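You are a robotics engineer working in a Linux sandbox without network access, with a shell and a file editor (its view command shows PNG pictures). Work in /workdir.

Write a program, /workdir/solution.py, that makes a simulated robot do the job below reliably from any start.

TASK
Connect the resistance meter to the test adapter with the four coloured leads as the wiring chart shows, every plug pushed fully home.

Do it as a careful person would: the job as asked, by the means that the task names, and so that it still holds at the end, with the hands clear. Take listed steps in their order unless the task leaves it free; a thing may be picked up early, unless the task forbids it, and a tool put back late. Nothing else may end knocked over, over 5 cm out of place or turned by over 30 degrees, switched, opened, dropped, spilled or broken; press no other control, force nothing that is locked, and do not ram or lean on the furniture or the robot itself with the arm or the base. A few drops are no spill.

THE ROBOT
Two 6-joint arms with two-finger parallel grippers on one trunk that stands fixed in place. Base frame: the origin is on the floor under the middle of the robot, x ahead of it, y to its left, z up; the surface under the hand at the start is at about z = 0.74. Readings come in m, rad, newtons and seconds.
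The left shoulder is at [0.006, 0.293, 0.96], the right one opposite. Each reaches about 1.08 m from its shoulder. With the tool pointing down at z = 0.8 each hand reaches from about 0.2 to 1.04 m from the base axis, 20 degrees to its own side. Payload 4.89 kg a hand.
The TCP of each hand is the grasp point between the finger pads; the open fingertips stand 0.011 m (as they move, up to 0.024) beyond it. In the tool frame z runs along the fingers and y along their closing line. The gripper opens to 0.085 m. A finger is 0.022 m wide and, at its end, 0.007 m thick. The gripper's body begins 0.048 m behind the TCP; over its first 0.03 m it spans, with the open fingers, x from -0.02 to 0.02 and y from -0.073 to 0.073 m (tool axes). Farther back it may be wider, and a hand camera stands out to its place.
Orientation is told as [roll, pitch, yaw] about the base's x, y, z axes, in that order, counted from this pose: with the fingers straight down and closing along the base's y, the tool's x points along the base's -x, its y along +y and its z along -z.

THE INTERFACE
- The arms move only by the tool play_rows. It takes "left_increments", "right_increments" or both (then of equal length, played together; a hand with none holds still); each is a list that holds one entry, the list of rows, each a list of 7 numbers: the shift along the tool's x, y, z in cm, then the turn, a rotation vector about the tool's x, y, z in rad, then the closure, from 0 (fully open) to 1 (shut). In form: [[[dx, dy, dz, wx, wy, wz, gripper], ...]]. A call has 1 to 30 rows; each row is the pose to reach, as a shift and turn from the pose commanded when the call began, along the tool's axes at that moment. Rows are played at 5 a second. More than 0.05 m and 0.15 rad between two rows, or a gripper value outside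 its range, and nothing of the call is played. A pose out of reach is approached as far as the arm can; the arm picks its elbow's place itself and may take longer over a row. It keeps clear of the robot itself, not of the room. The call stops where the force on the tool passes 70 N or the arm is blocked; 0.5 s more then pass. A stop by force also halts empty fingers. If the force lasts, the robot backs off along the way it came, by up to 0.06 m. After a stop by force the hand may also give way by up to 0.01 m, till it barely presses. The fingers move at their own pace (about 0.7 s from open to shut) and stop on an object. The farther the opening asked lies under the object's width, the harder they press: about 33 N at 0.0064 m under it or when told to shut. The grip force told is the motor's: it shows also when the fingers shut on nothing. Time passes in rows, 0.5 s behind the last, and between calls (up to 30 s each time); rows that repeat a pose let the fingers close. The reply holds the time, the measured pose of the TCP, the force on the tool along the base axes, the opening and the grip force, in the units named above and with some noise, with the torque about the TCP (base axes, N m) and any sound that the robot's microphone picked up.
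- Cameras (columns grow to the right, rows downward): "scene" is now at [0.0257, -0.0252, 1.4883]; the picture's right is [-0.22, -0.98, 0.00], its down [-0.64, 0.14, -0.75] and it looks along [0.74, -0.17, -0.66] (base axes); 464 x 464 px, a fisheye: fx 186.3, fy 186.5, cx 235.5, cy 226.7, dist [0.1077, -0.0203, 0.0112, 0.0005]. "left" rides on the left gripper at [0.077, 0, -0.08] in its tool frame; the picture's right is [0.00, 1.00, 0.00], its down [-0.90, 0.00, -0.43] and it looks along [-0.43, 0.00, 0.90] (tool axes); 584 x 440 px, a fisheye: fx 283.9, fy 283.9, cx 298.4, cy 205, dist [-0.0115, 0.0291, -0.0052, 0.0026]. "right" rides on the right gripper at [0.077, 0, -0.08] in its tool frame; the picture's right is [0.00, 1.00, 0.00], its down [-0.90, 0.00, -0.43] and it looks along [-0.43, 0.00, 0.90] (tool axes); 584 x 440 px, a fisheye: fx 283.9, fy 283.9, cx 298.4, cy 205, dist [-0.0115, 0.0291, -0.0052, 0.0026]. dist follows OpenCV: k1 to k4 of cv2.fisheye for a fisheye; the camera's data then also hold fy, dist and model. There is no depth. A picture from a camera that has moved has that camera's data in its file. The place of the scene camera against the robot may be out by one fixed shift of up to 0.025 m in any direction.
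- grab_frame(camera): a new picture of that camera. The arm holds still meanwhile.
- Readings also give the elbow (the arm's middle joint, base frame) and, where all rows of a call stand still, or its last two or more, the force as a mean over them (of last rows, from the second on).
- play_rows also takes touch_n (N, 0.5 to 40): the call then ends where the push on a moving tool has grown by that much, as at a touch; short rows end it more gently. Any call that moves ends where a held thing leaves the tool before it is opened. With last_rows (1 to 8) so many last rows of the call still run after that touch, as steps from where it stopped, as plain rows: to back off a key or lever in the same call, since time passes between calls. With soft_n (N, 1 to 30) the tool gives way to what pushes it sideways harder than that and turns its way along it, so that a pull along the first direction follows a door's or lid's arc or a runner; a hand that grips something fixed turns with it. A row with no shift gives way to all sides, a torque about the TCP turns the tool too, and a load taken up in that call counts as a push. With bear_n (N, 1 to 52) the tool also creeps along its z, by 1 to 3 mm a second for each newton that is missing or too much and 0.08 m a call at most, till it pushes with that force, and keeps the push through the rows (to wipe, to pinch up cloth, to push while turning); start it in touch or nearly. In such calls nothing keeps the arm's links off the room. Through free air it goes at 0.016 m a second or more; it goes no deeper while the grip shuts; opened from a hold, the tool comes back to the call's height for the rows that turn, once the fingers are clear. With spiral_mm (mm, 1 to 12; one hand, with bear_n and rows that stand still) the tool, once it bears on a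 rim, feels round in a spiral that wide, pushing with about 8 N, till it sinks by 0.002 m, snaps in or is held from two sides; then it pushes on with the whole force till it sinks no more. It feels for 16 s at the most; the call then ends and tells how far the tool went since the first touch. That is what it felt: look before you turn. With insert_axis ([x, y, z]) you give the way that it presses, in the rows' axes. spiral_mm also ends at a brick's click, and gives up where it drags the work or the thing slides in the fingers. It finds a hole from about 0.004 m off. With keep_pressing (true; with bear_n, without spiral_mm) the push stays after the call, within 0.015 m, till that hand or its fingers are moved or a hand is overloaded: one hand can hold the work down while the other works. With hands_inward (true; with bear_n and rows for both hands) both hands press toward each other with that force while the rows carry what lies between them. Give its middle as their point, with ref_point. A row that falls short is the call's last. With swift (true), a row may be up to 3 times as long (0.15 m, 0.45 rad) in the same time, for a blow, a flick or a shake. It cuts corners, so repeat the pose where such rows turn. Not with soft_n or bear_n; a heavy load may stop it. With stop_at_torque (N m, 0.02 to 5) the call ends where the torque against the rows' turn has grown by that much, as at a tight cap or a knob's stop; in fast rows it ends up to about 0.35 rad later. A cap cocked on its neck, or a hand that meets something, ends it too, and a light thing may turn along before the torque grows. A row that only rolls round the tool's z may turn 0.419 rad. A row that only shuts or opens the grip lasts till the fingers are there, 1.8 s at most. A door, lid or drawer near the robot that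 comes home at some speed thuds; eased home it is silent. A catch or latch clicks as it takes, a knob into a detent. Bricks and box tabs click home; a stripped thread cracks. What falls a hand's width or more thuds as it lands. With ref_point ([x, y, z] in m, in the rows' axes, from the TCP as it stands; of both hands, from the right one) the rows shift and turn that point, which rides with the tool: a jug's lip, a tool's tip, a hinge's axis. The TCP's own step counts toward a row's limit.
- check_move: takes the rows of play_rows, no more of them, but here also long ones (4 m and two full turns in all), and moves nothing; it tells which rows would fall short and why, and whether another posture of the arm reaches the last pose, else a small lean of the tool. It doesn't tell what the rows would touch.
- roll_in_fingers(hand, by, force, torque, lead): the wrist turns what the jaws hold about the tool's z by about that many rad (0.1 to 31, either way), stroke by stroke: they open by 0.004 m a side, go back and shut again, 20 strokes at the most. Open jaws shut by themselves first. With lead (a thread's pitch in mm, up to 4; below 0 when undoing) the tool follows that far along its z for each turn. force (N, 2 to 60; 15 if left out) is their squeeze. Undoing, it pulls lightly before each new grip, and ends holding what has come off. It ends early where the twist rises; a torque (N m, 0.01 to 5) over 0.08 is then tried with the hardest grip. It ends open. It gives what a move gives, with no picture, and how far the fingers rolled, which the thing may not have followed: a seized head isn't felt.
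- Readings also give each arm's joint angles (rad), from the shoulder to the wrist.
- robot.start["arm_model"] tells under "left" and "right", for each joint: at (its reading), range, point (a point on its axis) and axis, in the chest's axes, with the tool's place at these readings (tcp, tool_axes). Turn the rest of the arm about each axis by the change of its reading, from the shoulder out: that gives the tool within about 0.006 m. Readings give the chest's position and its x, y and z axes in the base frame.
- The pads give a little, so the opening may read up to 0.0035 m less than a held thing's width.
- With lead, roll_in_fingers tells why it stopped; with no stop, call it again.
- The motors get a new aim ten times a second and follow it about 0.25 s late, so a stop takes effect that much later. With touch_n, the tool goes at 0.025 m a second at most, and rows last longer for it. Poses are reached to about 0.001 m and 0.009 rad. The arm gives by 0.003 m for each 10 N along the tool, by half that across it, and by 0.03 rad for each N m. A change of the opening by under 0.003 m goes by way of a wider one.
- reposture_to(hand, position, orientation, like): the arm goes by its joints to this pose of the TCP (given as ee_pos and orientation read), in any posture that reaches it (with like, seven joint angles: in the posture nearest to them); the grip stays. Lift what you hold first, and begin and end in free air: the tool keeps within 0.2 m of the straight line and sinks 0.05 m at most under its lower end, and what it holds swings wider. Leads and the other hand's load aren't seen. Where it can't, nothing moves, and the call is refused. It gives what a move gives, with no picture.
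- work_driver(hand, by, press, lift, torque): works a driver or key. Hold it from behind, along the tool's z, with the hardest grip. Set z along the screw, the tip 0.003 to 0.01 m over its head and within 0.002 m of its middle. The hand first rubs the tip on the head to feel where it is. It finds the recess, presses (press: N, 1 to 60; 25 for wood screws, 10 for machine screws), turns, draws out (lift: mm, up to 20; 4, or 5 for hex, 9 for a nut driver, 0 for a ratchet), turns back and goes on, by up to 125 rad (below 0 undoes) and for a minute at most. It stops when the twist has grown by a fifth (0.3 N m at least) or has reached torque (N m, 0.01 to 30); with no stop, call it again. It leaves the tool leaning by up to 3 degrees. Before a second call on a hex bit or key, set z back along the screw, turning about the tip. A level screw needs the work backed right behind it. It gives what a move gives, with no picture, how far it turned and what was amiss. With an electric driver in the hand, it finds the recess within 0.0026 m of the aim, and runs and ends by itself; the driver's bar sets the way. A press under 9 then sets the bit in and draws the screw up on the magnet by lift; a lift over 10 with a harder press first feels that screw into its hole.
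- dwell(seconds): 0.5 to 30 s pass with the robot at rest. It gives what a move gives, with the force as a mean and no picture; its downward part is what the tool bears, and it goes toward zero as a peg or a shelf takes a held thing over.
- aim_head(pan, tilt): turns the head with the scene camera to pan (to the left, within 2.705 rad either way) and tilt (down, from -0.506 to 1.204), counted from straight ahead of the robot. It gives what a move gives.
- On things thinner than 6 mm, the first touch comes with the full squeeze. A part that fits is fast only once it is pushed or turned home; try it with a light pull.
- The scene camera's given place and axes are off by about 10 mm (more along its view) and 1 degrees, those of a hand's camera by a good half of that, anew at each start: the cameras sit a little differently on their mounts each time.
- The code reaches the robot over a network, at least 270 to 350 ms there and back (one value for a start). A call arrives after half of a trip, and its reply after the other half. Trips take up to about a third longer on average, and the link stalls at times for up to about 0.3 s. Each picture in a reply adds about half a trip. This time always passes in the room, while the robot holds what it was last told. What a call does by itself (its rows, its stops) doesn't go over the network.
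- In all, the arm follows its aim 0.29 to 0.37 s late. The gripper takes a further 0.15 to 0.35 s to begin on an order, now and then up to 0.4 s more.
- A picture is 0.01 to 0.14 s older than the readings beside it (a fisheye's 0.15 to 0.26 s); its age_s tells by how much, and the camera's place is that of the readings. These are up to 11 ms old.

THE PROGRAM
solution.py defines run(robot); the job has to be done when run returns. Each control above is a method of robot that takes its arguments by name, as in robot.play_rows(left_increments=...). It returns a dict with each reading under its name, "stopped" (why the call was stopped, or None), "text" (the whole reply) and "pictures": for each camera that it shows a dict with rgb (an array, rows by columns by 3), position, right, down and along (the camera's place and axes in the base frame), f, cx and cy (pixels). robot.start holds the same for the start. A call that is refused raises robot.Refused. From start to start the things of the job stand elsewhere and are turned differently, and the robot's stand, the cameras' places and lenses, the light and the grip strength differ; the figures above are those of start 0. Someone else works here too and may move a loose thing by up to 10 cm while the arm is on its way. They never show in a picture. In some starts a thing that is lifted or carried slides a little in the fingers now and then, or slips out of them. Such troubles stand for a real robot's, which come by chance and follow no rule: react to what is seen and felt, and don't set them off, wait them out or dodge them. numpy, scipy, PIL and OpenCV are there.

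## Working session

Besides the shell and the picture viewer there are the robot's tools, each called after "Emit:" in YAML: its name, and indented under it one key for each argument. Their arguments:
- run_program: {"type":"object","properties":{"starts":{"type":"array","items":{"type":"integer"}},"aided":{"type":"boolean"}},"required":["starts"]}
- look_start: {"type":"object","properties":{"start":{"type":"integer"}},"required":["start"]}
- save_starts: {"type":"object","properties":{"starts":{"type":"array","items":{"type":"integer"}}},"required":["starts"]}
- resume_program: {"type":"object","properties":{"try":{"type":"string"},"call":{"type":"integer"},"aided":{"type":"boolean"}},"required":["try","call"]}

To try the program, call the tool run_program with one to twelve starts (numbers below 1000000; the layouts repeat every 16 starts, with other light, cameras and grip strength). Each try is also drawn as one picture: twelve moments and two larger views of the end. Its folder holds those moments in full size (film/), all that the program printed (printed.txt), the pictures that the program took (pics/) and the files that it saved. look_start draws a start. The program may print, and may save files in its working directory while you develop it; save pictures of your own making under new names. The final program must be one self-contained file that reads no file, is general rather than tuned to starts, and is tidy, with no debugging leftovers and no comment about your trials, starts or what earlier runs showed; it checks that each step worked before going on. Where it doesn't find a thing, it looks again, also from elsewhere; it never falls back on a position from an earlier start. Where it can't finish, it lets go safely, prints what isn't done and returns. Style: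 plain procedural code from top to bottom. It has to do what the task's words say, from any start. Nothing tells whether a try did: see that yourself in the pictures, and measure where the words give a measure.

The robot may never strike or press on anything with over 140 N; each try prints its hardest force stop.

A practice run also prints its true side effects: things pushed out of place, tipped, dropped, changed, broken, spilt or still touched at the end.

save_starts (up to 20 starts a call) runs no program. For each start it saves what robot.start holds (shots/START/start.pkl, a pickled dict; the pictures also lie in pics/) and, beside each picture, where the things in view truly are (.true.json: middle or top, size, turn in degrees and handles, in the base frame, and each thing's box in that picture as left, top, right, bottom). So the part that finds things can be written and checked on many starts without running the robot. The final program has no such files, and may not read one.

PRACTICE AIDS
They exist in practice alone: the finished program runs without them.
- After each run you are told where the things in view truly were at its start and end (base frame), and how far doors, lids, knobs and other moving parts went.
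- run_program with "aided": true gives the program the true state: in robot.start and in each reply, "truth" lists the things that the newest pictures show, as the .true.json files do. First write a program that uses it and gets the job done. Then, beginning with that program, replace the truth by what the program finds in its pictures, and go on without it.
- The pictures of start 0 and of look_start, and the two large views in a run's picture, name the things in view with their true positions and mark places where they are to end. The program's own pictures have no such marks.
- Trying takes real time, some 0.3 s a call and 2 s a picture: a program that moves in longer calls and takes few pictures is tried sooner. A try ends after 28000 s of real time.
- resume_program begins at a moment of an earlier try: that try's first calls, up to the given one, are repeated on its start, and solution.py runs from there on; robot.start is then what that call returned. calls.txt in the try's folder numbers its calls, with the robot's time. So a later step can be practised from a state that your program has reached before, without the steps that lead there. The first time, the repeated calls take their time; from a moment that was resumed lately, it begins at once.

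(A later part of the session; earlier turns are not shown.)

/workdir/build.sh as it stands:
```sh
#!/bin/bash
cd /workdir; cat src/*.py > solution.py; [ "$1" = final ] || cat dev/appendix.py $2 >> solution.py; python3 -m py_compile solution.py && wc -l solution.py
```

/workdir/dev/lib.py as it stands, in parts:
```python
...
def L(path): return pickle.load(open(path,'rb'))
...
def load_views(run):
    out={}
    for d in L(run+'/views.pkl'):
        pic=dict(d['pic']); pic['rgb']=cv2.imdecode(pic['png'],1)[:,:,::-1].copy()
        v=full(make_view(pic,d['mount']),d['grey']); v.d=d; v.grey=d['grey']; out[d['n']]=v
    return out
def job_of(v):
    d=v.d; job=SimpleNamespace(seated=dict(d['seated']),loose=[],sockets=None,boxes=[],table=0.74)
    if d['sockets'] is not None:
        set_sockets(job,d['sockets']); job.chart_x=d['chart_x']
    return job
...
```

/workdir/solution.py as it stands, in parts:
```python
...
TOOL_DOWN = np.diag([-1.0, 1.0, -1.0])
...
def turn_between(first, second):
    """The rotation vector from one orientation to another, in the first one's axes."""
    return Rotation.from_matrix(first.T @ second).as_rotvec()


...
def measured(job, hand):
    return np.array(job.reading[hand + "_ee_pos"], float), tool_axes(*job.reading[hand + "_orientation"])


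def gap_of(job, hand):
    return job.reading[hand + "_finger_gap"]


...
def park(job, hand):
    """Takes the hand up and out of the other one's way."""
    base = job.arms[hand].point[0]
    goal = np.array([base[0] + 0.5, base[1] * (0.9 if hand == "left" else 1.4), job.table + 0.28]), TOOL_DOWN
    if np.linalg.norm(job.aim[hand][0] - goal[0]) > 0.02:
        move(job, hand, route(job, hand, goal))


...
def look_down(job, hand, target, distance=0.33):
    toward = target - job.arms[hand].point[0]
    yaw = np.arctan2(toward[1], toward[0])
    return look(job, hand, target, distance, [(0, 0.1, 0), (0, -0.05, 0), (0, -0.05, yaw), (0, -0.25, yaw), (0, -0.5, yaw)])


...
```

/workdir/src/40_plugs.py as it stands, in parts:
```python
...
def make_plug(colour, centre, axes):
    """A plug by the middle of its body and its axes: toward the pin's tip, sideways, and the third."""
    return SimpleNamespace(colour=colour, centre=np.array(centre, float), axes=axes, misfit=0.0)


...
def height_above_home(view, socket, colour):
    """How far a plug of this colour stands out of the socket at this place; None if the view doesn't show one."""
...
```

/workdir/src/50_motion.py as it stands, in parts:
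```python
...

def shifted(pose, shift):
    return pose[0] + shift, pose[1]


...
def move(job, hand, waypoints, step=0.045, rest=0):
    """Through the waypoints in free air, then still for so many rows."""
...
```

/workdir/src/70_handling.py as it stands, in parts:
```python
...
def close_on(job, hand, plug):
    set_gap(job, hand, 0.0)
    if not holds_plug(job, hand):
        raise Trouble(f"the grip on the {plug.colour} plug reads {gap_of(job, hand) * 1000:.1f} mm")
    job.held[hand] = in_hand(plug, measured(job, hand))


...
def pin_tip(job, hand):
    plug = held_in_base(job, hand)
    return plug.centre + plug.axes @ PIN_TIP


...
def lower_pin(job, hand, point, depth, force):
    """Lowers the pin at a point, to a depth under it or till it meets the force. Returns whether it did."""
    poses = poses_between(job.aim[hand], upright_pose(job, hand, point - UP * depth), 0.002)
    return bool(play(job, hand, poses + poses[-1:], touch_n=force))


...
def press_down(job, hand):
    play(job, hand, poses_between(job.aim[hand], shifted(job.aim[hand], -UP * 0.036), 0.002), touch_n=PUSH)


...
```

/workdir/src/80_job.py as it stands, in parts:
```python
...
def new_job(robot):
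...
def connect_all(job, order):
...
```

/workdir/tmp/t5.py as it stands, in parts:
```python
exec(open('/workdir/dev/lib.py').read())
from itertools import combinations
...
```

```bash
cd /workdir && cat src/60_survey.py src/80_job.py
```

```text
# ---------------------------------------------------------------- getting to know the bench

def set_sockets(job, sockets):
    job.sockets = sockets
    job.table = (sockets[:4, 2].mean() - METER_HEIGHT + sockets[4:, 2].mean() - ADAPTER_HEIGHT) / 2
    job.boxes = [box_block(sockets[:4], METER_HEIGHT), box_block(sockets[4:], ADAPTER_HEIGHT)]
    job.edge_x = sockets[:, 0].mean() - BENCH_FRONT
    job.chart_x = sockets[:, 0].max() + 0.27


def locate_sockets(job):
    """Finds the sockets and calibrates the right camera on them, from several sides."""
    for x, y in ((0.8, -0.25), (0.8, -0.4), (0.8, -0.1), (0.7, -0.25), (0.9, -0.25), (0.75, -0.55), (0.75, 0.05)):
        view = look_down(job, "right", np.array([x, y, job.table]), 0.36)
        sockets = None if view is None else find_sockets(view)
        if sockets is None:
            continue
        set_sockets(job, sockets)
        meter, adapter, both = sockets[:4].mean(axis=0), sockets[4:].mean(axis=0), sockets.mean(axis=0)
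        views = [view]
        for target, distance, roll, pitch, yaw in ((adapter, 0.21, 0, 0, -0.8), (adapter, 0.2, 0, -0.6, 0),
                                                   (meter, 0.2, 0, -0.6, 0.5), (meter, 0.21, 0, 0, 0.9),
                                                   (both, 0.25, 0.35, -0.1, 0)):
            views.append(look(job, "right", target, distance, [(roll, pitch - more, yaw) for more in (0, 0.15, 0.3)]))
        mount, sockets, misfit = calibrate([view for view in views if view is not None], sockets, False)
        if misfit < 0.8:
            job.mount["right"] = mount
            set_sockets(job, sockets)
            return
    raise Trouble("the sockets were not found")


def calibrate_left(job):
    """Calibrates the left camera on the meter's sockets."""
    views = []
    for distance in (0.23, 0.27):
        for pitch, yaw in ((-0.25, 0.3), (-0.7, -0.4), (-0.2, -1.0)):
            views.append(look(job, "left", job.sockets[:3].mean(axis=0), distance,
                              [(0, pitch - more, yaw) for more in (0, 0.15, 0.3)]))
        mount, _, misfit = calibrate([view for view in views if view is not None], job.sockets, True)
        if misfit < 1.2:
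            job.mount["left"] = mount
            return
    raise Trouble("the left camera doesn't see the meter's sockets")


def read_wiring(job):
    """{colour: (meter socket, adapter socket)} from the chart behind the boxes."""
    for aside, back in ((0, 0.45), (0.12, 0.45), (-0.12, 0.45), (0, 0.55), (0.25, 0.5), (-0.25, 0.5)):
        middle = job.sockets.mean(axis=0) + [0.3, aside, 0.18]
        view = look(job, "right", middle, back, [(0, -1.25, 0), (0, -1.1, 0)])
        chart = None if view is None else read_chart(view, middle)
        if chart is not None:
            job.chart_x = chart[1]
            return chart[0]
    raise Trouble("the wiring chart could not be read")


# ---------------------------------------------------------------- finding loose plugs

def nearer_hand(job, point):
    return min(HANDS, key=lambda hand: np.linalg.norm(point - job.arms[hand].point[0]))


def anchors_of(job, colour):
    """The places of the sockets that hold a plug of this colour."""
    return [job.sockets[socket] for socket in job.seated if job.seated[socket] == colour]


def in_sight(job, view, point):
    return (sample(view.clear, project(view, point)[None])[0] > 0.5
            and clearance(np.linspace(point, view.eye, 60), job.boxes) > 0)


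def on_bench(job, point):
    """Whether the point is over the bench, and not down in the slot between the boxes."""
    in_slot = all(block_distance(point, box) < 0.035 for box in job.boxes) and point[2] < job.table + 0.03
    return (job.edge_x - 0.01 < point[0] < job.chart_x - 0.04 and not in_slot
            and abs(point[1] - job.sockets[:, 1].mean()) < BENCH_HALF_WIDTH)


def loose_plugs_in(job, view, colour):
    """What looks like a loose plug of this colour on the bench or on a box, the best fit first."""
    plugs = []
    standing = [anchor + UP * PLUG_LENGTH / 2 for anchor in anchors_of(job, colour)]
    for level in (job.table, job.sockets[0, 2], job.sockets[4, 2]):
        def possible(point):
            line = unit(point - view.eye)
            return (abs(support_under(job, point) - level) < 0.003 and on_bench(job, point) and in_sight(job, view, point)
                    and all(np.linalg.norm(np.cross(other - view.eye, line)) > 0.014 for other in standing))

        plugs += spot_plugs(view, colour, level, possible)
    return sorted(plugs, key=lambda plug: plug.misfit)


def note_plugs(job, view):
    """Brings the list of loose plugs up to date with what the view shows."""
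    job.loose = [plug for plug in job.loose if not in_sight(job, view, plug.centre)
                 or sample(view.maps[plug.colour], project(view, plug.centre)[None])[0] > 0.2]
    for colour in COLOURS:
        left_over = 2 - len(anchors_of(job, colour))
        if left_over:
            fresh = [plug for plug in loose_plugs_in(job, view, colour) if plug.misfit < GOOD_FIT][:left_over]
            old = [plug for plug in job.loose if plug.colour == colour
                   and all(np.linalg.norm(plug.centre - new.centre) > 0.015 for new in fresh)]
            job.loose = [plug for plug in job.loose if plug.colour != colour] + (fresh + old)[:left_over]


def search_points(job):
    """Places to look at that together cover the bench."""
    middle = job.sockets.mean(axis=0)
    return [np.array([middle[0] + x, middle[1] + y, job.table]) for x in (0, 0.16) for y in (0.4, 0, -0.35, 0.22, -0.5)]


def survey(job):
    """Looks over the bench till all eight plugs are seen. Returns which lead lies over which."""
    over = dict.fromkeys(product(COLOURS, COLOURS), 0)
    for point in search_points(job):
        hand = nearer_hand(job, point)
        view = look_down(job, hand, point, 0.36) if len(job.loose) < 8 else None
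        if view is not None:
            note_plugs(job, view)
            for socket, colour in cables_on_sockets(view, job.sockets):
                over[colour, next(lead for lead in COLOURS if socket in job.wiring[lead])] = 3
    for hand in HANDS:
        loops = [plug.centre - 0.17 * plug.axes[:, 0] for plug in job.loose
                 if (plug.centre[1] < job.sockets[:, 1].mean()) == (hand == "right")]
        view = look_down(job, hand, np.mean(loops, axis=0), 0.3) if len(loops) > 2 else None
        for upper, lower in [] if view is None else crossings(view, job.table):
            over[upper, lower] += 1
    return over


def measure_plug(job, hand, wide, rough):
    """The plug's full pose from the wide view and a close one from the side, or None."""
    yaw = (np.arctan2(rough.axes[1, 0], rough.axes[0, 0]) + np.pi / 2) % np.pi - np.pi / 2
    side = 1 if (wide.eye - rough.centre) @ heading(yaw + np.pi / 2) > 0 else -1
    leans = [(side * roll, pitch, yaw) for pitch in (0.1, -0.1, -0.35) for roll in (0.5, -0.55)]
    leans += [(0, -0.45, yaw), (0, -0.45, 0), (0, -0.7, 0), (0, 0, yaw), (0, -0.2, 0)]
    corners = placed(BODY_CORNERS[::3], (rough.centre + UP * 0.002, rough.axes))
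    close = look(job, hand, rough.centre, 0.2, leans, corners) or look(job, hand, rough.centre, 0.27, leans, [rough.centre])
    return None if close is None else pose_of_plug([wide, close], rough)


def find_plug(job, colour, socket):
    """A wide view and a loose plug of this colour in it; of two, the one on the socket's side of the lead."""
    side = np.sign(job.sockets[socket, 1] - job.sockets[list(job.wiring[colour]), 1].mean())
    known = sorted((plug.centre for plug in job.loose if plug.colour == colour), key=lambda point: -side * point[1])
    anchors = anchors_of(job, colour)
    last = (known + anchors + [job.sockets[socket]])[0]
    points = [point for point in search_points(job) if all(np.linalg.norm(point - anchor) < 0.6 for anchor in anchors)]
    points = [point + 0.03 * AHEAD for point in known] + sorted(points, key=lambda point: np.linalg.norm(point - last))
    doubtful = []
    for point in points[:1] + points:
        hand = "right" if socket >= 4 and point[1] < job.sockets[0, 1] + 0.15 else nearer_hand(job, point)
        wide = look_down(job, hand, point)
        if wide is None:
            continue
        note_plugs(job, wide)
        plugs = loose_plugs_in(job, wide, colour)
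        likely = [plug for plug in plugs if plug.misfit < GOOD_FIT][:2]
        for rough in sorted(likely, key=lambda plug: -side * plug.centre[1]):
            plug = measure_plug(job, hand, wide, rough)
            if plug is not None:
                yield wide, plug
        doubtful += [(hand, wide, plug) for plug in plugs if plug.misfit >= GOOD_FIT]
    for hand, wide, rough in sorted(doubtful, key=lambda seen: seen[2].misfit)[:4]:
        plug = measure_plug(job, hand, wide, rough)
        if plug is not None:
            yield wide, plug


# ---------------------------------------------------------------- the job

def recover(job, socket, view):
    """After a step that went wrong: lays down what a hand still holds and lifts the hands."""
    for hand in HANDS:
        if job.held[hand] is not None and holds_plug(job, hand):
            move(job, hand, [shifted(job.aim[hand], UP * LIFT)], step=0.025)
            goal = free_spot(job, hand, job.held[hand], job.source, socket, view)
            if goal is not None and holds_plug(job, hand):
                lay_down(job, hand, goal)
        if job.held[hand] is not None:
            job.loose.insert(0, job.source)
            job.held[hand] = None
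        if job.gap[hand] == 0:
            set_gap(job, hand, OPEN_GAP)
        if job.aim[hand][0][2] < job.table + 0.1:
            move(job, hand, [shifted(job.aim[hand], UP * LIFT)], step=0.025)


def advance(job, colour, socket):
    """Finds a loose plug and plugs it in, or else moves it to where it can be taken for that."""
    for job.view, plug in islice(find_plug(job, colour, socket), 2):
        forget(job, plug)
        grip = working_grip(job, plug, inserting_hands(job, colour, socket))
        if grip is not None:
            pick(job, grip[0], plug, grip[1], OPEN_GAP)
            bring_over(job, grip[0], socket)
            seat(job, grip[0], socket)
            return
        if fetch(job, plug, socket, job.view):
            return
        job.loose.append(plug)
    if not anchors_of(job, colour):
        raise Trouble(f"no loose {colour} plug was found that can be gripped")
    lay_out(job, colour)


def connect(job, colour):
    """Plugs in both ends of a lead, first at the box that it lies nearer to."""
    for _ in range(12):
        places = [plug.centre for plug in job.loose if plug.colour == colour] or job.sockets
        empty = [socket for socket in job.wiring[colour] if socket not in job.seated]
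        if not empty:
            return
        socket = min(empty, key=lambda index: np.linalg.norm(job.sockets[index] - np.mean(places, axis=0)))
        try:
            advance(job, colour, socket)
        except Trouble as trouble:
            print(trouble)
            recover(job, socket, job.view)
        if socket in job.seated:
            print(f"{colour} plug is in {SOCKET_NAMES[socket]}")
            job.tried = []


def lead_order(job, over):
    """Short links first, as long ones hang in the way; but a lead that lies over another goes before it."""
    order, left = [], sorted(COLOURS, key=lambda colour: np.linalg.norm(np.subtract(*job.sockets[list(job.wiring[colour])])))
    while left:
        uppers = [colour for colour in left if over[colour, left[0]] > over[left[0], colour]]
        order.append((uppers + left)[0])
        left.remove(order[-1])
    return order


def inspect(job):
    """Looks at every plug in its socket, and pushes once more on those that aren't seen to be home."""
    for four in (range(4), range(4, 8)):
        middle = job.sockets[four].mean(axis=0) + UP * PLUG_LENGTH
        view = look(job, "right", middle, 0.2, [(0, -0.95, 0), (0, -0.75, 0)], of_bench=False)
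        for socket in set(four) & set(job.seated):
            rise = None if view is None else height_above_home(view, job.sockets[socket], job.seated[socket])
            if rise is None or rise > HOME_TOLERANCE:
                try:
                    take_standing(job, "right", socket, rise or 0.0)
                    press_down(job, "right")
                    release_standing(job, "right", socket)
                except Trouble as trouble:
                    print(trouble)
                    recover(job, socket, job.view)


def new_job(robot):
    job = SimpleNamespace(robot=robot, reading=robot.start, arms={hand: describe_arm(robot.start, hand) for hand in HANDS},
                          mount={hand: np.zeros(6) for hand in HANDS}, grey={}, gap=dict.fromkeys(HANDS, OPEN_GAP),
                          table=NOMINAL_TABLE, sockets=None, boxes=[], edge_x=None, chart_x=None, wiring=None,
                          held=dict.fromkeys(HANDS), source=None, view=None, loose=[], seated={}, tried=[])
    job.aim = {hand: measured(job, hand) for hand in HANDS}
    return job


def connect_all(job, order):
    for _ in range(2):
        for colour in order:
            connect(job, colour)
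        inspect(job)
        if len(job.seated) == 8:
            return


def run(robot):
    job = new_job(robot)
    try:
        locate_sockets(job)
        job.wiring = read_wiring(job)
        calibrate_left(job)
        job.order = lead_order(job, survey(job))
        connect_all(job, job.order)
    except Trouble as trouble:
        print(trouble)
    for hand in HANDS:
        park(job, hand)
    empty = [name for socket, name in enumerate(SOCKET_NAMES) if socket not in job.seated]
    print("not done: no plug is home in " + ", ".join(empty) if empty else "all eight plugs are home")
```

```bash
cd /workdir && cat src/70_handling.py
```

```text
# ---------------------------------------------------------------- planning grips

def grip_axes(closing, lean):
    """Tool axes that close along a line and point down, leaning by an angle toward the camera's side."""
    down = unit(closing * closing[2] - UP)
    along = turn(closing * lean) @ down
    return np.column_stack([np.cross(closing, along), closing, along])


def grip_pose(job, plug, axes, shift, gap):
    """The pose with the fingertips low beside the plug's body but clear of what it lies on, or None."""
    tip = plug.centre + np.cross(UP, axes[:, 1]) * shift - UP * 0.005
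    position = tip - axes[:, 2] * finger_reach(PLUG_WIDTH)
    lowest = min(placed(hand_points(width), (position, axes))[:, 2].min() for width in (gap, PLUG_WIDTH))
    rise = max(support_under(job, plug.centre) + 0.002 - lowest, 0)
    if rise > 0.005 + FINGER_HALF_WIDTH * abs(axes[2, 0]):
        return None
    return position + UP * rise, axes


def grip_room(job, plug, pose, gap):
    """The least clearance of the hand at a grip on the plug, less the margins that it needs."""
    points = np.vstack([placed(hand_points(width), pose) for width in (gap, PLUG_WIDTH)])
    others = [plug_block(other) for other in job.loose if np.linalg.norm(other.centre - plug.centre) > 0.012]
    beside = [block for block in fixed_blocks(job) if block_distance(plug.centre - UP * 0.012, block) > 0]
    return min(clearance(points, beside) - 0.004, clearance(points, others) - 0.001)


def lift_in_reach(job, hand, pose):
    return in_reach(job, hand, pose) and in_reach(job, hand, shifted(pose, UP * LIFT))


def inserting_hands(job, colour, socket):
    """The hands that can bring a plug of this colour to the socket."""
    farthest = job.sockets[socket] + ([0.09, 0, 0.12] if anchors_of(job, colour) else [0, 0, 0.05])
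    return [hand for hand in HANDS if in_reach(job, hand, (farthest, tool_axes(pitch=-WORKING_LEANS[0])), 0.5)]


def working_grip(job, plug, hands):
    """(hand, pose) of a leaning grip from which the plug can go into a socket, or None."""
    pitch = np.arcsin(plug.axes[2, 0])
    if abs(pitch) > 0.3:
        return None
    for lean, hand in product(WORKING_LEANS, hands):
        axes = grip_axes(unit(np.cross(plug.axes[:, 0], UP)), lean + pitch)
        if lift_in_reach(job, hand, (plug.centre + UP * 0.004 - axes[:, 2] * finger_reach(PLUG_WIDTH), axes)):
            pose = grip_pose(job, plug, axes, 0.002, OPEN_GAP)
            if pose is not None and grip_room(job, plug, pose, OPEN_GAP) > 0:
                return hand, pose
    return None


def fetching_grips(job, hand, plug):
    """Grips that will do for moving the plug, as (pose, opening), the best first."""
    sides = [unit(axis * [sign, sign, 0]) for axis in plug.axes.T[1:] for sign in (1, -1) if abs(axis[2]) < 0.72]
    shifts = (0, 0.008, -0.008) + ((0.014, -0.014) if abs(plug.axes[2, 0]) < 0.3 else ())
    options = []
    for side, roll, lean in product(sides, (0, 0.12, -0.12, 0.22, -0.22), (0, -0.25, 0.25, -0.5, 0.5)):
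        axes = grip_axes(unit(side + UP * roll), lean)
        if in_reach(job, hand, (plug.centre + UP * 0.02, axes), 0.0):
            cost = abs(yaw_of(axes)) * 0.4 + abs(roll) * 5 + abs(lean)
            options += [(cost + abs(shift) * 60 + (OPEN_GAP - gap) * 40, axes, shift, gap)
                        for shift in shifts for gap in (OPEN_GAP, 0.022)]
    for _, axes, shift, gap in sorted(options, key=lambda option: option[0]):
        pose = grip_pose(job, plug, axes, shift, gap)
        if pose is not None and lift_in_reach(job, hand, pose) and grip_room(job, plug, pose, gap) > 0:
            yield pose, gap


def in_hand(plug, pose):
    """The plug in tool axes, as the closing fingers centre and square it."""
    centre = (plug.centre - pose[0]) @ pose[1] * [1, 0, 1]
    along = unit(plug.axes[:, 0] @ pose[1] * [1, 0, 1])
    side = np.array([0.0, -1.0 if along[0] > 0 else 1.0, 0.0])
    return make_plug(plug.colour, centre, np.column_stack([along, side, np.cross(along, side)]))


# ---------------------------------------------------------------- choosing where to lay a plug

def laying_pose(held, spot):
    """The tool's pose that lays the held plug as the spot shows, as nearly as the grip allows."""
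    along = held.axes[:, 0]
    forward = 1 if along[0] > 0 else -1
    lean = np.clip(np.arctan2(along[2], abs(along[0])), -0.6, WORKING_LEANS[0]) * forward
    axes = grip_axes(np.cross(spot.axes[:, 0], UP) * forward, lean)
    depth = -(np.vstack([BODY_CORNERS, PIN_TIP]) @ (axes @ held.axes).T)[:, 2].min()
    return spot.centre + UP * (depth - PLUG_WIDTH / 2) - axes @ held.centre, axes


def clutter(view, spot):
    """How much of other leads the view shows around a spot."""
    pixels = project(view, spot.centre - UP * 0.005 + level_grid(np.zeros(3), 0.036, 0.022, 0.002) @ spot.axes.T)
    others = sum(sample(view.maps[colour], pixels) for colour in COLOURS if colour != spot.colour)
    return (others * sample(view.clear, pixels)).mean()


def spots_near(job, source):
    """Poses for a plug on the bench, those first that strain its springy cable least and keep off the edge."""
    start = source.centre * [1, 1, 0] + UP * (job.table + PLUG_WIDTH / 2)
    along = source.axes[:, 0] * [1, 1, 0]
    tail = start - 0.15 * along
    mates = [plug for plug in job.loose if plug.colour == source.colour]
    options = []
    for x, y in product(job.edge_x + np.arange(0.05, 0.22, 0.015), start[1] + np.arange(-0.36, 0.37, 0.02)):
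        centre = np.array([x, y, start[2]])
        if (not on_bench(job, centre) or clearance(centre[None], job.boxes) < 0.03
                or any(np.linalg.norm(centre - anchor) > CABLE_LENGTH - 0.12 for anchor in anchors_of(job, source.colour))):
            continue
        trail = centre - tail
        foremost = min([x] + [mate.centre[0] + x - start[0] for mate in mates])
        cost = (np.linalg.norm(centre - start) + 2 * max(np.linalg.norm(start - tail) - np.linalg.norm(trail), 0)
                + (4 if mates else 1.5) * max(job.edge_x + 0.1 - foremost, 0))
        for off in np.radians([0, 20, -20, 40, -40, 60, -60]):
            spot = make_plug(source.colour, centre, lying_axes(np.arctan2(trail[1], trail[0]) + off))
            repeats = sum(np.linalg.norm(centre - tried) < 0.035 for tried in job.tried)
            options.append((cost + abs(off) * (0.2 if mates else 0.08) + 0.15 * repeats, spot))
    return sorted(options, key=lambda option: option[0])


def free_spot(job, hand, held, source, socket, view):
    """The pose that lays the held plug where the working grip is possible even if it springs back a little."""
    hands = inserting_hands(job, held.colour, socket)
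    others = [plug_block(other) for other in job.loose if other.colour != held.colour]

    def fit_for_use(spot):
        sprung = [make_plug(spot.colour, spot.centre - 0.012 * spot.axes[:, 0], turn(UP * angle) @ spot.axes)
                  for angle in (0.25, -0.25)]
        pose = laying_pose(held, spot)
        return (all(working_grip(job, plug, hands) for plug in sprung + [spot]) and lift_in_reach(job, hand, pose)
                and clearance(spot.centre[None], others) > 0.025 and grip_room(job, spot, pose, OPEN_GAP) > 0.003)

    spots, loose = spots_near(job, source), job.loose
    job.loose = [plug for plug in loose if plug.colour != held.colour]
    options = list(islice(((cost + 2 * clutter(view, spot), spot) for cost, spot in spots if fit_for_use(spot)), 25))
    job.loose = loose
    return laying_pose(held, min(options, key=lambda option: option[0])[1]) if options else None


# ---------------------------------------------------------------- picking and laying down

def forget(job, plug):
    job.loose = [other for other in job.loose
                 if other.colour != plug.colour or np.linalg.norm(other.centre - plug.centre) > 0.015]


def holds_plug(job, hand):
    return job.gap[hand] == 0 and PLUG_WIDTH - 0.0035 < gap_of(job, hand) < PLUG_WIDTH + 0.002


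def close_on(job, hand, plug):
    set_gap(job, hand, 0.0)
    if not holds_plug(job, hand):
        raise Trouble(f"the grip on the {plug.colour} plug reads {gap_of(job, hand) * 1000:.1f} mm")
    job.held[hand] = in_hand(plug, measured(job, hand))


def pick(job, hand, plug, pose, gap):
    """Grips the plug where it lies."""
    job.gap[hand], job.source = gap, plug
    job.loose.append(plug)
    travel(job, hand, shifted(pose, UP * LIFT))
    move(job, hand, [shifted(pose, UP * 0.018)], step=0.02)
    stopped = play(job, hand, poses_between(job.aim[hand], pose, 0.005) + [pose], touch_n=5.0)
    if stopped and measured(job, hand)[0][2] > pose[0][2] + 0.003:
        raise Trouble(f"the fingers met something beside the {plug.colour} plug")
    close_on(job, hand, plug)
    forget(job, plug)


def carry(job, hand, waypoints, rest=0):
    move(job, hand, waypoints, step=0.032, rest=rest)
    if not holds_plug(job, hand):
        raise Trouble("the plug slipped out of the fingers")


def held_in_base(job, hand):
    position, axes = measured(job, hand)
    held = job.held[hand]
    return make_plug(held.colour, position + axes @ held.centre, axes @ held.axes)


def lay_down(job, hand, pose):
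    """Carries the held plug to the pose, as low as is safe, lowers it till it touches the bench and lets go."""
    points = hand_points(PLUG_WIDTH)[::3]
    for height in job.table + np.array([0.06, 0.09, 0.13, 0.17]):
        ends = [(np.append(end[0][:2], max(end[0][2] + 0.02, height)), end[1]) for end in (job.aim[hand], pose)]
        if all(clearance(placed(points, between), fixed_blocks(job)) > 0.025 for between in poses_between(*ends, 0.02)):
            break
    waypoints = [end if in_reach(job, hand, end, 0.1) else overhead(job, hand, end) for end in ends]
    carry(job, hand, waypoints + [shifted(pose, UP * 0.014)])
    play(job, hand, poses_between(job.aim[hand], shifted(pose, -UP * 0.001), 0.004), touch_n=2.5)
    laid = held_in_base(job, hand)
    job.loose.insert(0, laid)
    job.tried.append(laid.centre)
    job.held[hand] = None
    set_gap(job, hand, OPEN_GAP)
    move(job, hand, [shifted(job.aim[hand], UP * LIFT)], step=0.025)


def fetch(job, plug, socket, view):
    """Moves a plug to where it can be taken with the working grip. Returns whether there was a way."""
    first = nearer_hand(job, plug.centre + LEFTWARD * (job.sockets[socket, 1] if socket >= 4 else 0) / 2)
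    for hand in (first, other_hand(first)):
        for pose, gap in islice(fetching_grips(job, hand, plug), 0, 12, 4):
            goal = free_spot(job, hand, in_hand(plug, pose), plug, socket, view)
            if goal is not None:
                pick(job, hand, plug, pose, gap)
                lay_down(job, hand, goal)
                return True
    return False


# ---------------------------------------------------------------- plugging in

def upright_pose(job, hand, tip):
    """The tool's pose that holds the plug upright with its pin's tip at a point."""
    held = job.held[hand]
    along = held.axes[:, 0]
    axes = tool_axes(pitch=-np.arctan2(along[0], along[2]))
    return tip - axes @ (held.centre + held.axes @ PIN_TIP), axes


def pin_tip(job, hand):
    plug = held_in_base(job, hand)
    return plug.centre + plug.axes @ PIN_TIP


def bring_over(job, hand, socket):
    """Carries the plug to above the socket. A lead's second plug takes its cable over the others and behind them."""
    target, start = job.sockets[socket], pin_tip(job, hand)
    anchors = anchors_of(job, job.held[hand].colour)
    front = target + [-0.05, 0, 0.11 if anchors else 0.06]
    tips = [np.array([min(start[0], front[0]), start[1], front[2]]), front]
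    if anchors:
        behind = target + [0.11, 0, 0.07]
        span = np.linalg.norm((behind - anchors[0])[:2])
        rise = np.sqrt(max((CABLE_LENGTH - 0.09) ** 2 - span ** 2, 0.12 ** 2))
        tips += [np.append(behind[:2], anchors[0][2] + rise), behind]
    tips += [target + UP * 0.045, target + UP * 0.008]
    carry(job, hand, [shifted(job.aim[hand], UP * LIFT)] + [upright_pose(job, hand, tip) for tip in tips])


def lower_pin(job, hand, point, depth, force):
    """Lowers the pin at a point, to a depth under it or till it meets the force. Returns whether it did."""
    poses = poses_between(job.aim[hand], upright_pose(job, hand, point - UP * depth), 0.002)
    return bool(play(job, hand, poses + poses[-1:], touch_n=force))


def push_home(job, hand, socket):
    """Feels the pin into the socket and pushes. Returns whether it snapped in."""
    target = job.sockets[socket]
    touched = lower_pin(job, hand, target, 0.011, 6.0)
    heard = job.reading["text"]
    if touched and pin_tip(job, hand)[2] > target[2] - 0.007:
        down = [float(value) for value in -UP @ job.aim[hand][1]]
        play(job, hand, [job.aim[hand]] * 3, bear_n=9.0, spiral_mm=5.0, insert_axis=down)
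        heard += job.reading["text"]
        if pin_tip(job, hand)[2] > target[2] - 0.004 and "heard: snap" not in heard:
            return False
    press_down(job, hand)
    return "heard: snap" in heard + job.reading["text"]


def press_down(job, hand):
    play(job, hand, poses_between(job.aim[hand], shifted(job.aim[hand], -UP * 0.036), 0.002), touch_n=PUSH)


def sweep(job, hand, socket, direction):
    """Draws the pin closely over the box to push cables off the socket, backward (1) or forward (-1)."""
    target = job.sockets[socket]
    start = target + [-0.022 * direction, 0.005, 0]
    carry(job, hand, [upright_pose(job, hand, start + UP * 0.012)])
    lower_pin(job, hand, start, 0.008, 2.5)
    height = min(pin_tip(job, hand)[2] - target[2], 0.002) + 0.0008
    poses = [job.aim[hand]]
    for point in (start, target + [0.025 * direction, 0.005, 0], target):
        poses += poses_between(poses[-1], upright_pose(job, hand, point + UP * height), 0.005)
    play(job, hand, poses[1:], touch_n=8.0)
    carry(job, hand, [upright_pose(job, hand, target + UP * (height + 0.002))])


def release_standing(job, hand, socket):
    """Lets go of the plug in its socket and draws the hand back."""
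    job.seated[socket] = job.held[hand].colour
    job.held[hand] = None
    set_gap(job, hand, 0.026)
    aim = job.aim[hand]
    move(job, hand, [shifted(aim, -0.08 * aim[1][:, 2])], step=0.025, rest=1)


def take_standing(job, hand, socket, rise=0.0):
    """Grips the plug that stands in the socket, the rise out of it."""
    plug = make_plug(job.seated.pop(socket), job.sockets[socket] + UP * (PLUG_LENGTH / 2 + rise), STANDING_AXES)
    axes = tool_axes(pitch=-WORKING_LEANS[0])
    pose = plug.centre - 0.001 * AHEAD - axes[:, 2] * finger_reach(PLUG_WIDTH), axes
    job.gap[hand] = 0.026
    travel(job, hand, shifted(pose, -0.06 * axes[:, 2]))
    move(job, hand, [pose], step=0.012)
    close_on(job, hand, plug)


def seat(job, hand, socket):
    """Gets the plug that is held above the socket fully home, clearing cables from under it if need be."""
    colour = job.held[hand].colour
    for direction in (0, 1, -1):
        if direction:
            sweep(job, hand, socket, direction)
        if push_home(job, hand, socket):
            release_standing(job, hand, socket)
            rise = height_above_home(take_view(job, hand, False), job.sockets[socket], colour)
            if rise is None or rise < HOME_TOLERANCE:
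                return
            take_standing(job, hand, socket, rise)
        carry(job, hand, [shifted(job.aim[hand], UP * 0.028)])
    raise Trouble(f"the {colour} plug doesn't go home in {SOCKET_NAMES[socket]}")


def lay_out(job, colour):
    """Unplugs a lead's first end to lift the other out of where it is and lay it on the open bench."""
    socket = next(socket for socket in job.seated if job.seated[socket] == colour)
    target = job.sockets[socket]
    outward = 1 if socket < 4 else -1
    spot = np.array([job.edge_x + 0.12, job.sockets[0 if socket < 4 else 7, 1] + outward * 0.13, job.table])
    take_standing(job, "right", socket)
    tips = [target + UP * 0.1, target + UP * 0.4, spot + UP * 0.52]
    carry(job, "right", [shifted(job.aim["right"], UP * 0.028)] + [upright_pose(job, "right", tip) for tip in tips], rest=8)
    job.loose = [plug for plug in job.loose if plug.colour != colour] + [make_plug(colour, spot, lying_axes(outward * np.pi / 2))]
    tips = [spot + UP * 0.38, target + [-0.06, outward * 0.06, 0.12], target + UP * 0.045, target + UP * 0.008]
    carry(job, "right", [upright_pose(job, "right", tip) for tip in tips])
    seat(job, "right", socket)
```

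```bash
cd /workdir && grep -n "def check_grip" -A32 tmp/src_v1/70_handling.py | head -70; ls runs; ls runs/006_start2; head -20 runs/006_start2/calls.txt; nproc; free -g
```

```text
002_start1
003_start0
004_start0
005_start0
005_start10
005_start15
005_start3
005_start6
005_start9
006_start0
006_start1
006_start2
006_start4
007_start2
calls.txt
film
film.png
log.txt
pics
printed.txt
solution.py
views.pkl
1 2.3 s play_rows
2 6.2 s play_rows
3 6.5 s grab_frame
4 10.5 s play_rows
5 10.9 s grab_frame
6 14.2 s play_rows
7 14.6 s grab_frame
8 17.1 s play_rows
9 17.5 s grab_frame
10 20.4 s play_rows
11 20.8 s grab_frame
12 23.8 s play_rows
13 24.2 s grab_frame
14 28.5 s play_rows
15 28.9 s grab_frame
16 32.6 s play_rows
17 36.4 s play_rows
18 36.8 s grab_frame
19 39.5 s play_rows
20 39.9 s grab_frame
2
               total        used        free      shared  buff/cache   available
Mem:               3           0           3           0           0           3
Swap:              0           0           0
```

```bash
cd /workdir && cat tmp/show.py; grep -h "HELD" runs/006_start*/log.txt | cut -c1-150 | head -40
```

```text
# usage: show.py run_dir out cols scale n1 n2 ...   (views from views.pkl)
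import sys,pickle,cv2,numpy as np
V={v['n']:v for v in pickle.load(open(sys.argv[1]+'/views.pkl','rb'))}
out=sys.argv[2]; cols=int(sys.argv[3]); sc=float(sys.argv[4]); ims=[]
for a in sys.argv[5:]:
    crop=None
    if ':' in a:
        a,c=a.split(':'); crop=list(map(int,c.split(',')))
    n=int(a); n=max(V)+1+n if n<0 else n
    im=cv2.imdecode(V[n]['pic']['png'],1)
    if crop: im=im[crop[1]:crop[3],crop[0]:crop[2]]
    im=cv2.resize(im,None,fx=sc,fy=sc,interpolation=cv2.INTER_CUBIC if sc>1 else cv2.INTER_AREA)
    cv2.putText(im,f"{n} {V[n]['who'][0]}",(5,18),0,0.6,(0,255,255),1); ims.append(im)
H=max(i.shape[0] for i in ims);W=max(i.shape[1] for i in ims)
rows=(len(ims)+cols-1)//cols
o=np.zeros((rows*H,cols*W,3),np.uint8)
for k,i in enumerate(ims): o[k//cols*H:k//cols*H+i.shape[0],k%cols*W:k%cols*W+i.shape[1]]=i
cv2.imwrite(out,o)
[  88.4 v18]    view r plug_in drift [0.6 0.1 0.3] HELD true-belief(a,s,n) [ 0.8 -0.3 -1.1] tilt 90 believed 90
[  95.9 v19]    view r plug_in drift [0.2 0.3 0.6] HELD true-belief(a,s,n) [ 0.5  0.  -0.6] tilt 3 believed 0
[ 102.2 v20]    view r plug_in drift [0.  0.1 0.6] HELD true-belief(a,s,n) [ 0.2  0.3 -0.6] tilt 1 believed 4
[ 125.5 v24]    view r plug_in drift [ 0.3 -0.2  0.5] HELD true-belief(a,s,n) [-0.3 -0.5  1.1] tilt 90 believed 87
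[ 136.9 v25]    view r plug_in drift [0.6 0.2 0.8] HELD true-belief(a,s,n) [ 0.8 -0.1  2.8] tilt 7 believed 0
[ 152.6 v26]    view r plug_in drift [0.5 0.2 0.3] HELD true-belief(a,s,n) [-0.   0.3  2.6] tilt 1 believed 7
[ 198.5 v32]    view r plug_in drift [0.4 0.  0.4] HELD true-belief(a,s,n) [-0.3 -0.1 -1.2] tilt 90 believed 90
[ 207.3 v33]    view r plug_in drift [0.3 0.3 0.6] HELD true-belief(a,s,n) [ 0.6  0.6 -0.4] tilt 0 believed 0
[ 213.7 v34]    view r plug_in drift [0.3 0.3 0.7] HELD true-belief(a,s,n) [-0.   0.5 -0.3] tilt 2 believed 3
[ 258.0 v40]    view r plug_in drift [ 0.3 -0.2  0.3] HELD true-belief(a,s,n) [ 0.8 -0.1 -1.1] tilt 90 believed 90
[ 269.9 v41]    view r plug_in drift [0.6 0.3 0.7] HELD true-belief(a,s,n) [ 1.  -0.1 -0.3] tilt 3 believed 0
[ 276.3 v42]    view r plug_in drift [0.4 0.3 0.7] HELD true-belief(a,s,n) [0.5 0.4 0.2] tilt 2 believed 5
[ 305.3 v45]    view r plug_in drift [0.3 0.3 0.3] HELD true-belief(a,s,n) [ 0.7  0.1 -1.1] tilt 90 believed 90
[ 315.5 v46]    view r plug_in drift [0.6 0.1 0.7] HELD true-belief(a,s,n) [1.5 0.  0.4] tilt 3 believed 0
[ 321.6 v47]    view r plug_in drift [0.3 0.2 0.5] HELD true-belief(a,s,n) [ 0.9  0.2 -0.3] tilt 0 believed 4
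[ 404.8 v61]    view r plug_in drift [0.3 0.1 0.7] HELD true-belief(a,s,n) [ 1.5 -0.4 -1.5] tilt 91 believed 90
[ 413.8 v62]    view r plug_in drift [0.2 0.3 0.7] HELD true-belief(a,s,n) [2.9 0.5 0.7] tilt 6 believed 0
[ 419.5 v63]    view r plug_in drift [ 0.4 -0.2  0.3] HELD true-belief(a,s,n) [2.9 0.3 0.9] tilt 1 believed 5
[ 506.4 v70]    view r plug_in drift [ 0.5 -0.1  0.6] HELD true-belief(a,s,n) [ 1.7 -0.1 -1.4] tilt 90 believed 90
[ 516.6 v71]    view r plug_in drift [0.4 0.3 0.6] HELD true-belief(a,s,n) [ 1.4  0.2 -0.2] tilt 2 believed 0
[ 521.5 v72]    view r plug_in drift [0.4 0.4 0.8] HELD true-belief(a,s,n) [ 1.8  0.7 -0.8] tilt 1 believed 3
[ 553.1 v75]    view r plug_in drift [ 0.  -0.5  0.2] HELD true-belief(a,s,n) [ 2.2 -0.1 -1. ] tilt 90 believed 90
[ 562.1 v76]    view r plug_in drift [0.5 0.2 0.7] HELD true-belief(a,s,n) [ 2.7 -0.3  0.2] tilt 1 believed 0
[ 575.4 v77]    view r plug_in drift [0.6 0.4 0.2] HELD true-belief(a,s,n) [2.2 0.9 0.2] tilt 4 believed 5
[ 604.4 v80]    view r plug_in drift [ 0.3 -0.1  0.4] HELD true-belief(a,s,n) [ 1.1 -0.4 -1.2] tilt 90 believed 90
[ 612.9 v81]    view r plug_in drift [0.3 0.5 0.4] HELD true-belief(a,s,n) [ 1.7  0.8 -0.8] tilt 4 believed 0
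[ 617.9 v82]    view r plug_in drift [0.5 0.5 0.6] HELD true-belief(a,s,n) [ 2.3  0.4 -0.5] tilt 1 believed 4
[ 646.5 v85]    view r plug_in drift [0.1 0.  0.5] HELD true-belief(a,s,n) [ 1.2  0.  -1.3] tilt 90 believed 90
[ 654.0 v86]    view r plug_in drift [0.5 0.4 0.8] HELD true-belief(a,s,n) [ 2.1  0.1 -0.5] tilt 1 believed 0
[ 674.1 v87]    view r plug_in drift [0.2 0.1 0.7] HELD true-belief(a,s,n) [ 1.4  0.  -0. ] tilt 5 believed 1
[  89.4 v18]    view r plug_in drift [-0.2  0.2  0.5] HELD true-belief(a,s,n) [-0.2 -0.3 -1.1] tilt 90 believed 90
[  96.9 v19]    view r plug_in drift [0.1 0.2 0.8] HELD true-belief(a,s,n) [ 0.8  0.1 -0.7] tilt 4 believed 0
[ 102.2 v20]    view r plug_in drift [-0.5  0.3  0.8] HELD true-belief(a,s,n) [ 0.8  0.2 -0.7] tilt 0 believed 4
[ 121.7 v24]    view r plug_in drift [-0.1  0.2  0.2] HELD true-belief(a,s,n) [ 0.5 -0.  -0.8] tilt 90 believed 90
[ 134.7 v25]    view r plug_in drift [0.3 0.2 0.7] HELD true-belief(a,s,n) [2.  0.1 0.2] tilt 10 believed 0
[ 144.1 v26]    view r plug_in drift [0.1 0.3 0.7] HELD true-belief(a,s,n) [0.9 0.2 0.4] tilt 1 believed 9
[ 203.6 v34]    view r plug_in drift [-0.   0.4  0.4] HELD true-belief(a,s,n) [ 0.1  0.1 -1. ] tilt 89 believed 90
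[ 212.2 v35]    view r plug_in drift [-0.3  0.2  0.8] HELD true-belief(a,s,n) [ 1.2  0.6 -0.8] tilt 1 believed 0
[ 216.9 v36]    view r plug_in drift [-0.2  0.5  0.7] HELD true-belief(a,s,n) [ 1.   0.5 -0.2] tilt 2 believed 1
[ 237.0 v40]    view r plug_in drift [0.1 0.5 0.1] HELD true-belief(a,s,n) [ 1.2  0.5 -0.7] tilt 90 believed 90
```

```bash
cd /workdir && cat > dev/appendix.py <<'EOF'

# ================= development logging =================
import pickle as _pk, time as _tm, traceback as _tb, copy as _cp
_log=open('log.txt','w'); _st={'n':0,'truth':None,'job':None,'views':[],'calls':0,'snaps':{}}
np.set_printoptions(precision=1,suppress=True,linewidth=220)
def _p(*a):
    t=_st['job'].reading['t'] if _st['job'] is not None else 0
    print(f'[{t:6.1f} v{_st["n"]} c{_st["calls"]}]',*a,file=_log,flush=True)
def _f(x):
    if isinstance(x,SimpleNamespace) and hasattr(x,'colour'): return f'<{x.colour} {x.centre*1000} a{np.round(x.axes[:,0]*100)} m{x.misfit:.2f}>'
    if isinstance(x,SimpleNamespace): return '.'
    if isinstance(x,np.ndarray): return str(x*1000) if x.size<=6 else (f'rpy{np.degrees(Rotation.from_matrix(x@TOOL_DOWN).as_euler("xyz"))}' if x.shape==(3,3) else 'arr')
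    if isinstance(x,(tuple,list)): return '('+', '.join(_f(y) for y in x[:6])+')'
    if isinstance(x,dict): return str({k:v for k,v in x.items() if v})
    if isinstance(x,float): return f'{x:.4f}'
    return str(x)
def _wrap(name,args=True):
    if name not in globals(): return
    f=globals()[name]
    def g(*a,**k):
        t0=_tm.process_time()
        try: r=f(*a,**k)
        except Trouble as e: _p(name,'TROUBLE',e); raise
        _p(name,_f(a[1:]) if args else '','->',_f(r),f'cpu {_tm.process_time()-t0:.1f}' if _tm.process_time()-t0>3 else ''); return r
    globals()[name]=g
for _n in ('calibrate','read_chart','free_spot','survey','crossings','cables_on_sockets'): _wrap(_n,False)
for _n in ('pick','lay_down','push_home','bring_over','fetch','recover','lead_order','sweep','take_standing','height_above_home','lay_out','inspect','check_grip','regrip'): _wrap(_n)
def _truth_near(plug):
    T=[t for t in _st['truth'] or [] if t['name']==plug.colour+' plug']
    if not T: return ''
    c=plug.centre+plug.axes[:,0]*0.0045; t=min(T,key=lambda t:np.linalg.norm(t['centre']-c))
    return f"true-belief {(t['centre']-c)*1000} tilt {t['tilt']} vs {np.degrees(np.arccos(-plug.axes[2,0])):.0f} yaw {t['yaw']-90} vs {np.degrees(np.arctan2(plug.axes[1,0],plug.axes[0,0])):.0f}"
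_measure=measure_plug
def measure_plug(job,hand,wide,rough):
    r=_measure(job,hand,wide,rough); _p('measure',hand,_f(rough),'->',_f(r),_truth_near(r or rough)); return r
def _snap(job,what):
    d={k:_cp.deepcopy(v) for k,v in vars(job).items() if k not in('robot','reading','view')}
    _st['snaps'][_st['calls']]=d; _p('=====',what)
_advance=advance
def advance(job,colour,socket):
    _snap(job,f'advance {colour} {socket} seated {job.seated}'); return _advance(job,colour,socket)
_inspect=inspect
def inspect(job):
    _snap(job,f'inspect seated {job.seated}'); return _inspect(job)
_play=play
def play(job,hand,poses,**o):
    _st['job']=job
    r=_play(job,hand,poses,**o); R=job.reading; now=measured(job,hand)
    _p('   play',hand[0],len(poses),o if 'insert_axis' not in o else 'spiral',_f(poses[-1]),'err',(now[0]-poses[-1][0])*1000,turn_between(poses[-1][1],now[1])*1000,'F',R[hand+'_contact_force'],'gap',R[hand+'_finger_gap'],R['stopped'] or '',[l for l in R['text'].split('\n') if l.startswith(('heard','the right tool','the left tool'))] or '')
    return r
_take=take_view
class _Spy:
    def __init__(s,r): s.r=r
    def __getattr__(s,k):
        f=getattr(s.r,k)
        if k in('start','Refused'): return f
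        def g(**kw):
            r=f(**kw); _st['calls']+=1
            if k=='grab_frame': _st['truth']=r.get('truth'); _st['pic']=r['pictures'][kw['camera']]
            return r
        return g
def take_view(job,hand,*a,**k):
    import sys
    v=_take(job,hand,*a,**k); _st['n']+=1; _st['job']=job
    fr=sys._getframe(1); who=[]
    while fr and len(who)<4:
        if fr.f_code.co_name not in ('g','look','look_down'): who.append(fr.f_code.co_name)
        fr=fr.f_back
    pic=dict(_st['pic']); ok,pic['png']=cv2.imencode('.png',pic.pop('rgb')[:,:,::-1])
    _st['views'].append(dict(n=_st['n'],hand=hand,who=who,pic=pic,truth=_st['truth'],mount=job.mount[hand],grey=job.grey[hand],t=job.reading['t'],
        held=None if job.held[hand] is None else dict(vars(job.held[hand])),sockets=job.sockets,seated=dict(job.seated),table=job.table,chart_x=job.chart_x,gap=gap_of(job,hand),wiring=job.wiring))
    msg=''
    if job.held[hand] is not None and _st['truth']:
        h=job.held[hand]; c=v.tcp+v.tool@(h.centre+h.axes[:,0]*0.0045); a_=v.tool@h.axes[:,0]
        T=[t for t in _st['truth'] if t['name']==h.colour+' plug']
        if T:
            t=min(T,key=lambda t:np.linalg.norm(t['centre']-c))
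            msg=f"HELD true-belief(a,s,n) {(t['centre']-c)@v.tool@h.axes*1000} tilt {t['tilt']} believed {np.degrees(np.arccos(-a_[2])):.0f}"
    _p('   view',hand[0],who[0],msg)
    return v
_run=run
def run(robot):
    try: _run(_Spy(robot))
    except Exception: _tb.print_exc(); _p(_tb.format_exc()); print('CRASH')
    job=_st['job']
    try:
        if job.sockets is not None:
            look_down(job,'right',job.sockets.mean(axis=0)+[0.04,0,0],0.33)
            _p('END',job.seated); park(job,'right')
    except Exception as e: _p('end fail',e)
    _pk.dump(_st['views'],open('views.pkl','wb')); _pk.dump(_st['snaps'],open('snaps.pkl','wb'))
EOF
cat > dev/resume.py <<'EOF'
# usage: resume.py run_dir call [body]  -> builds solution.py that goes on from that snapshot
import sys,pickle,base64,subprocess
S=pickle.load(open(sys.argv[1]+'/snaps.pkl','rb')); c=int(sys.argv[2]); body=sys.argv[3] if len(sys.argv)>3 else 'connect_all(job, job.order)'
open('/workdir/tmp/res_extra.py','w').write(f'''
def _run(robot):
    import base64
    job=SimpleNamespace(**_pk.loads(base64.b64decode({base64.b64encode(pickle.dumps(S[c]))!r})))
    job.robot,job.reading,job.view=robot,robot.start,None
    _st['job']=job; _st['calls']={c}
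    try:
        {body}
    except Trouble as e: print(e)
    for hand in HANDS: park(job,hand)
    print(job.seated)
''')
subprocess.run(['/workdir/build.sh','dev','tmp/res_extra.py'])
EOF
python3 - <<'EOF'
import re
s=open('/workdir/dev/lib.py').read()
s=s.replace("job=SimpleNamespace(seated=dict(d['seated']),loose=[],sockets=None,boxes=[],table=0.74)","job=new_job(SimpleNamespace(start=L('/workdir/shots/0/start.pkl'))); job.seated=dict(d['seated']); job.wiring={'red':(0,6),'yellow':(1,4),'green':(2,7),'black':(3,5)}")
open('/workdir/dev/lib.py','w').write(s)
EOF
python3 - <<'EOF'
import pickle,glob
for f in glob.glob('/workdir/runs/005_start0/*.pkl')[:1]:
    d=pickle.load(open(f,'rb')); print(f,type(d))
d=pickle.load(open('/workdir/shots/0/start.pkl','rb')); print(list(d.keys())); print(d['text'][:600])
EOF
grep -h "heard" runs/006_start*/log.txt | grep -o "'heard[^']*'" | sort | uniq -c
```

```text
/workdir/runs/005_start0/c2.pkl <class 'dict'>
['stopped', 'text', 't', 'left_ee_pos', 'left_orientation', 'left_contact_force', 'left_torque', 'left_finger_gap', 'left_grip_force', 'left_joint angles', 'left_elbow', 'right_ee_pos', 'right_orientation', 'right_contact_force', 'right_torque', 'right_finger_gap', 'right_grip_force', 'right_joint angles', 'right_elbow', 'chest position', 'chest axes', 'head pan, tilt', 'pictures', 'arm_model']
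t: 0.0
left_ee_pos: [0.557, 0.0618, 1.0982]
left_orientation: [0.0, 0.0, 0.0]
left_contact_force: [0.4, 0.1, 0.6]
left_torque: [-0.02, 0.01, 0.02]
left_finger_gap: 0.0852
left_grip_force: 0.1
left_joint angles: [0.403, 0.255, 0.0, 1.396, 1.651, 1.571, 0.403]
left_elbow: [0.156, 0.3713, 1.3696]
right_ee_pos: [0.6107, -0.3768, 1.0396]
right_orientation: [-0.002, 0.0, 0.0]
right_contact_force: [-0.2, 0.0, 0.1]
right_torque: [0.03, 0.0, -0.01]
right_finger_gap: 0.0851
right_grip_force: 0.1
right_joint angles: [-0.166, 0.133, 0.0, 1.695, 1.829, 1.573, -0.166]
right_elbow: [0.116, -0.4214, 1.3776]
c
      2 'heard: pop'
     19 'heard: snap'
      1 'heard: thud, thud'
```

```bash
cd /workdir && python3 - <<'EOF'
s=open('src/70_handling.py').read()
s=s.replace('''    touched = lower_pin(job, hand, target, 0.011, 6.0)
    heard = job.reading["text"]
''','''    touched = lower_pin(job, hand, target, 0.011, 6.0)
    snapped = heard(job, "snap")
''')
s=s.replace('''        heard += job.reading["text"]
        if pin_tip(job, hand)[2] > target[2] - 0.004 and "heard: snap" not in heard:
            return False
    press_down(job, hand)
    return "heard: snap" in heard + job.reading["text"]
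''','''        snapped = snapped or heard(job, "snap")
        if pin_tip(job, hand)[2] > target[2] - 0.004 and not snapped:
            return False
    press_down(job, hand)
    return snapped or heard(job, "snap")
''')
s=s.replace('''    plug = make_plug(job.seated.pop(socket), job.sockets''','''    plug = make_plug(job.seated[socket], job.sockets''')
s=s.replace('''    move(job, hand, [pose], step=0.012)
    close_on(job, hand, plug)
''','''    move(job, hand, [pose], step=0.012)
    job.source = plug
    del job.seated[socket]
    close_on(job, hand, plug)
''')
open('src/70_handling.py','w').write(s)
s=open('src/50_motion.py').read()
s=s.replace('''def shifted(pose, shift):''','''def heard(job, sound):
    return any(line.startswith("heard") and sound in line for line in job.reading["text"].splitlines())


def shifted(pose, shift):''')
open('src/50_motion.py','w').write(s)
EOF
./build.sh; cat > tmp/c1.py <<'EOF'
exec(open('/workdir/dev/lib.py').read())
ims=[]
for run in ('006_start2','006_start0','006_start4','006_start1'):
    V=load_views('/workdir/runs/'+run)
    prev={}
    for n,v in V.items():
        d=v.d
        if d['held'] is None and d['seated']!=prev and d['seated']:
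            new=[s for s in d['seated'] if s not in prev]
            for s in new:
                if np.linalg.norm(v.tcp-d['sockets'][s])<0.15:
                    T=[t for t in d['truth'] if t['name']==d['seated'][s]+' plug']; t=min(T,key=lambda t:np.linalg.norm(t['centre']-d['sockets'][s]))
                    r=height_above_home(v,d['sockets'][s],d['seated'][s])
                    print(run,n,d['who'][0],s,d['seated'][s],'rise',None if r is None else round(r*1000,2),'true',round((t['centre'][2]-(0.809 if s<4 else 0.799))*1000,1),'gap',d['gap'])
                    if len(ims)<4:
                        im=v.rgb[...,::-1].copy(); im[v.clear<0.5]*=np.array([1,0.6,1],np.float32); ims.append(im.astype(np.uint8))
        if d['held'] is None: prev=dict(d['seated'])
    del V
cv2.imwrite('/workdir/tmp/o.png',np.vstack([np.hstack(ims[:2]),np.hstack(ims[2:4])]))
EOF
python3 tmp/c1.py
```

```text
1435 solution.py
006_start2 19 plug_in 6 red rise None true 0.0 gap 0.0267
006_start2 25 plug_in 0 red rise None true 0.0 gap 0.0255
006_start2 31 plug_in 7 green rise None true 0.0 gap 0.0267
006_start2 37 plug_in 2 green rise None true 2.0 gap 0.0269
006_start0 21 plug_in 6 red rise None true 0.0 gap 0.0261
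006_start0 27 plug_in 0 red rise None true 0.0 gap 0.0259
006_start0 35 plug_in 7 green rise None true 0.0 gap 0.026
006_start0 48 plug_in 2 green rise None true 0.0 gap 0.026
006_start4 27 plug_in 6 red rise None true 0.0 gap 0.026
006_start4 35 plug_in 0 red rise None true 0.0 gap 0.0259
006_start4 41 plug_in 7 green rise None true 0.0 gap 0.0261
006_start4 49 plug_in 2 green rise None true 0.0 gap 0.026
006_start4 57 plug_in 3 black rise None true 0.0 gap 0.026
006_start1 21 plug_in 6 red rise None true 0.0 gap 0.0269
006_start1 27 plug_in 0 red rise None true 0.0 gap 0.0271
006_start1 37 plug_in 7 green rise None true 0.0 gap 0.0268
006_start1 43 plug_in 2 green rise None true 0.0 gap 0.0266
```

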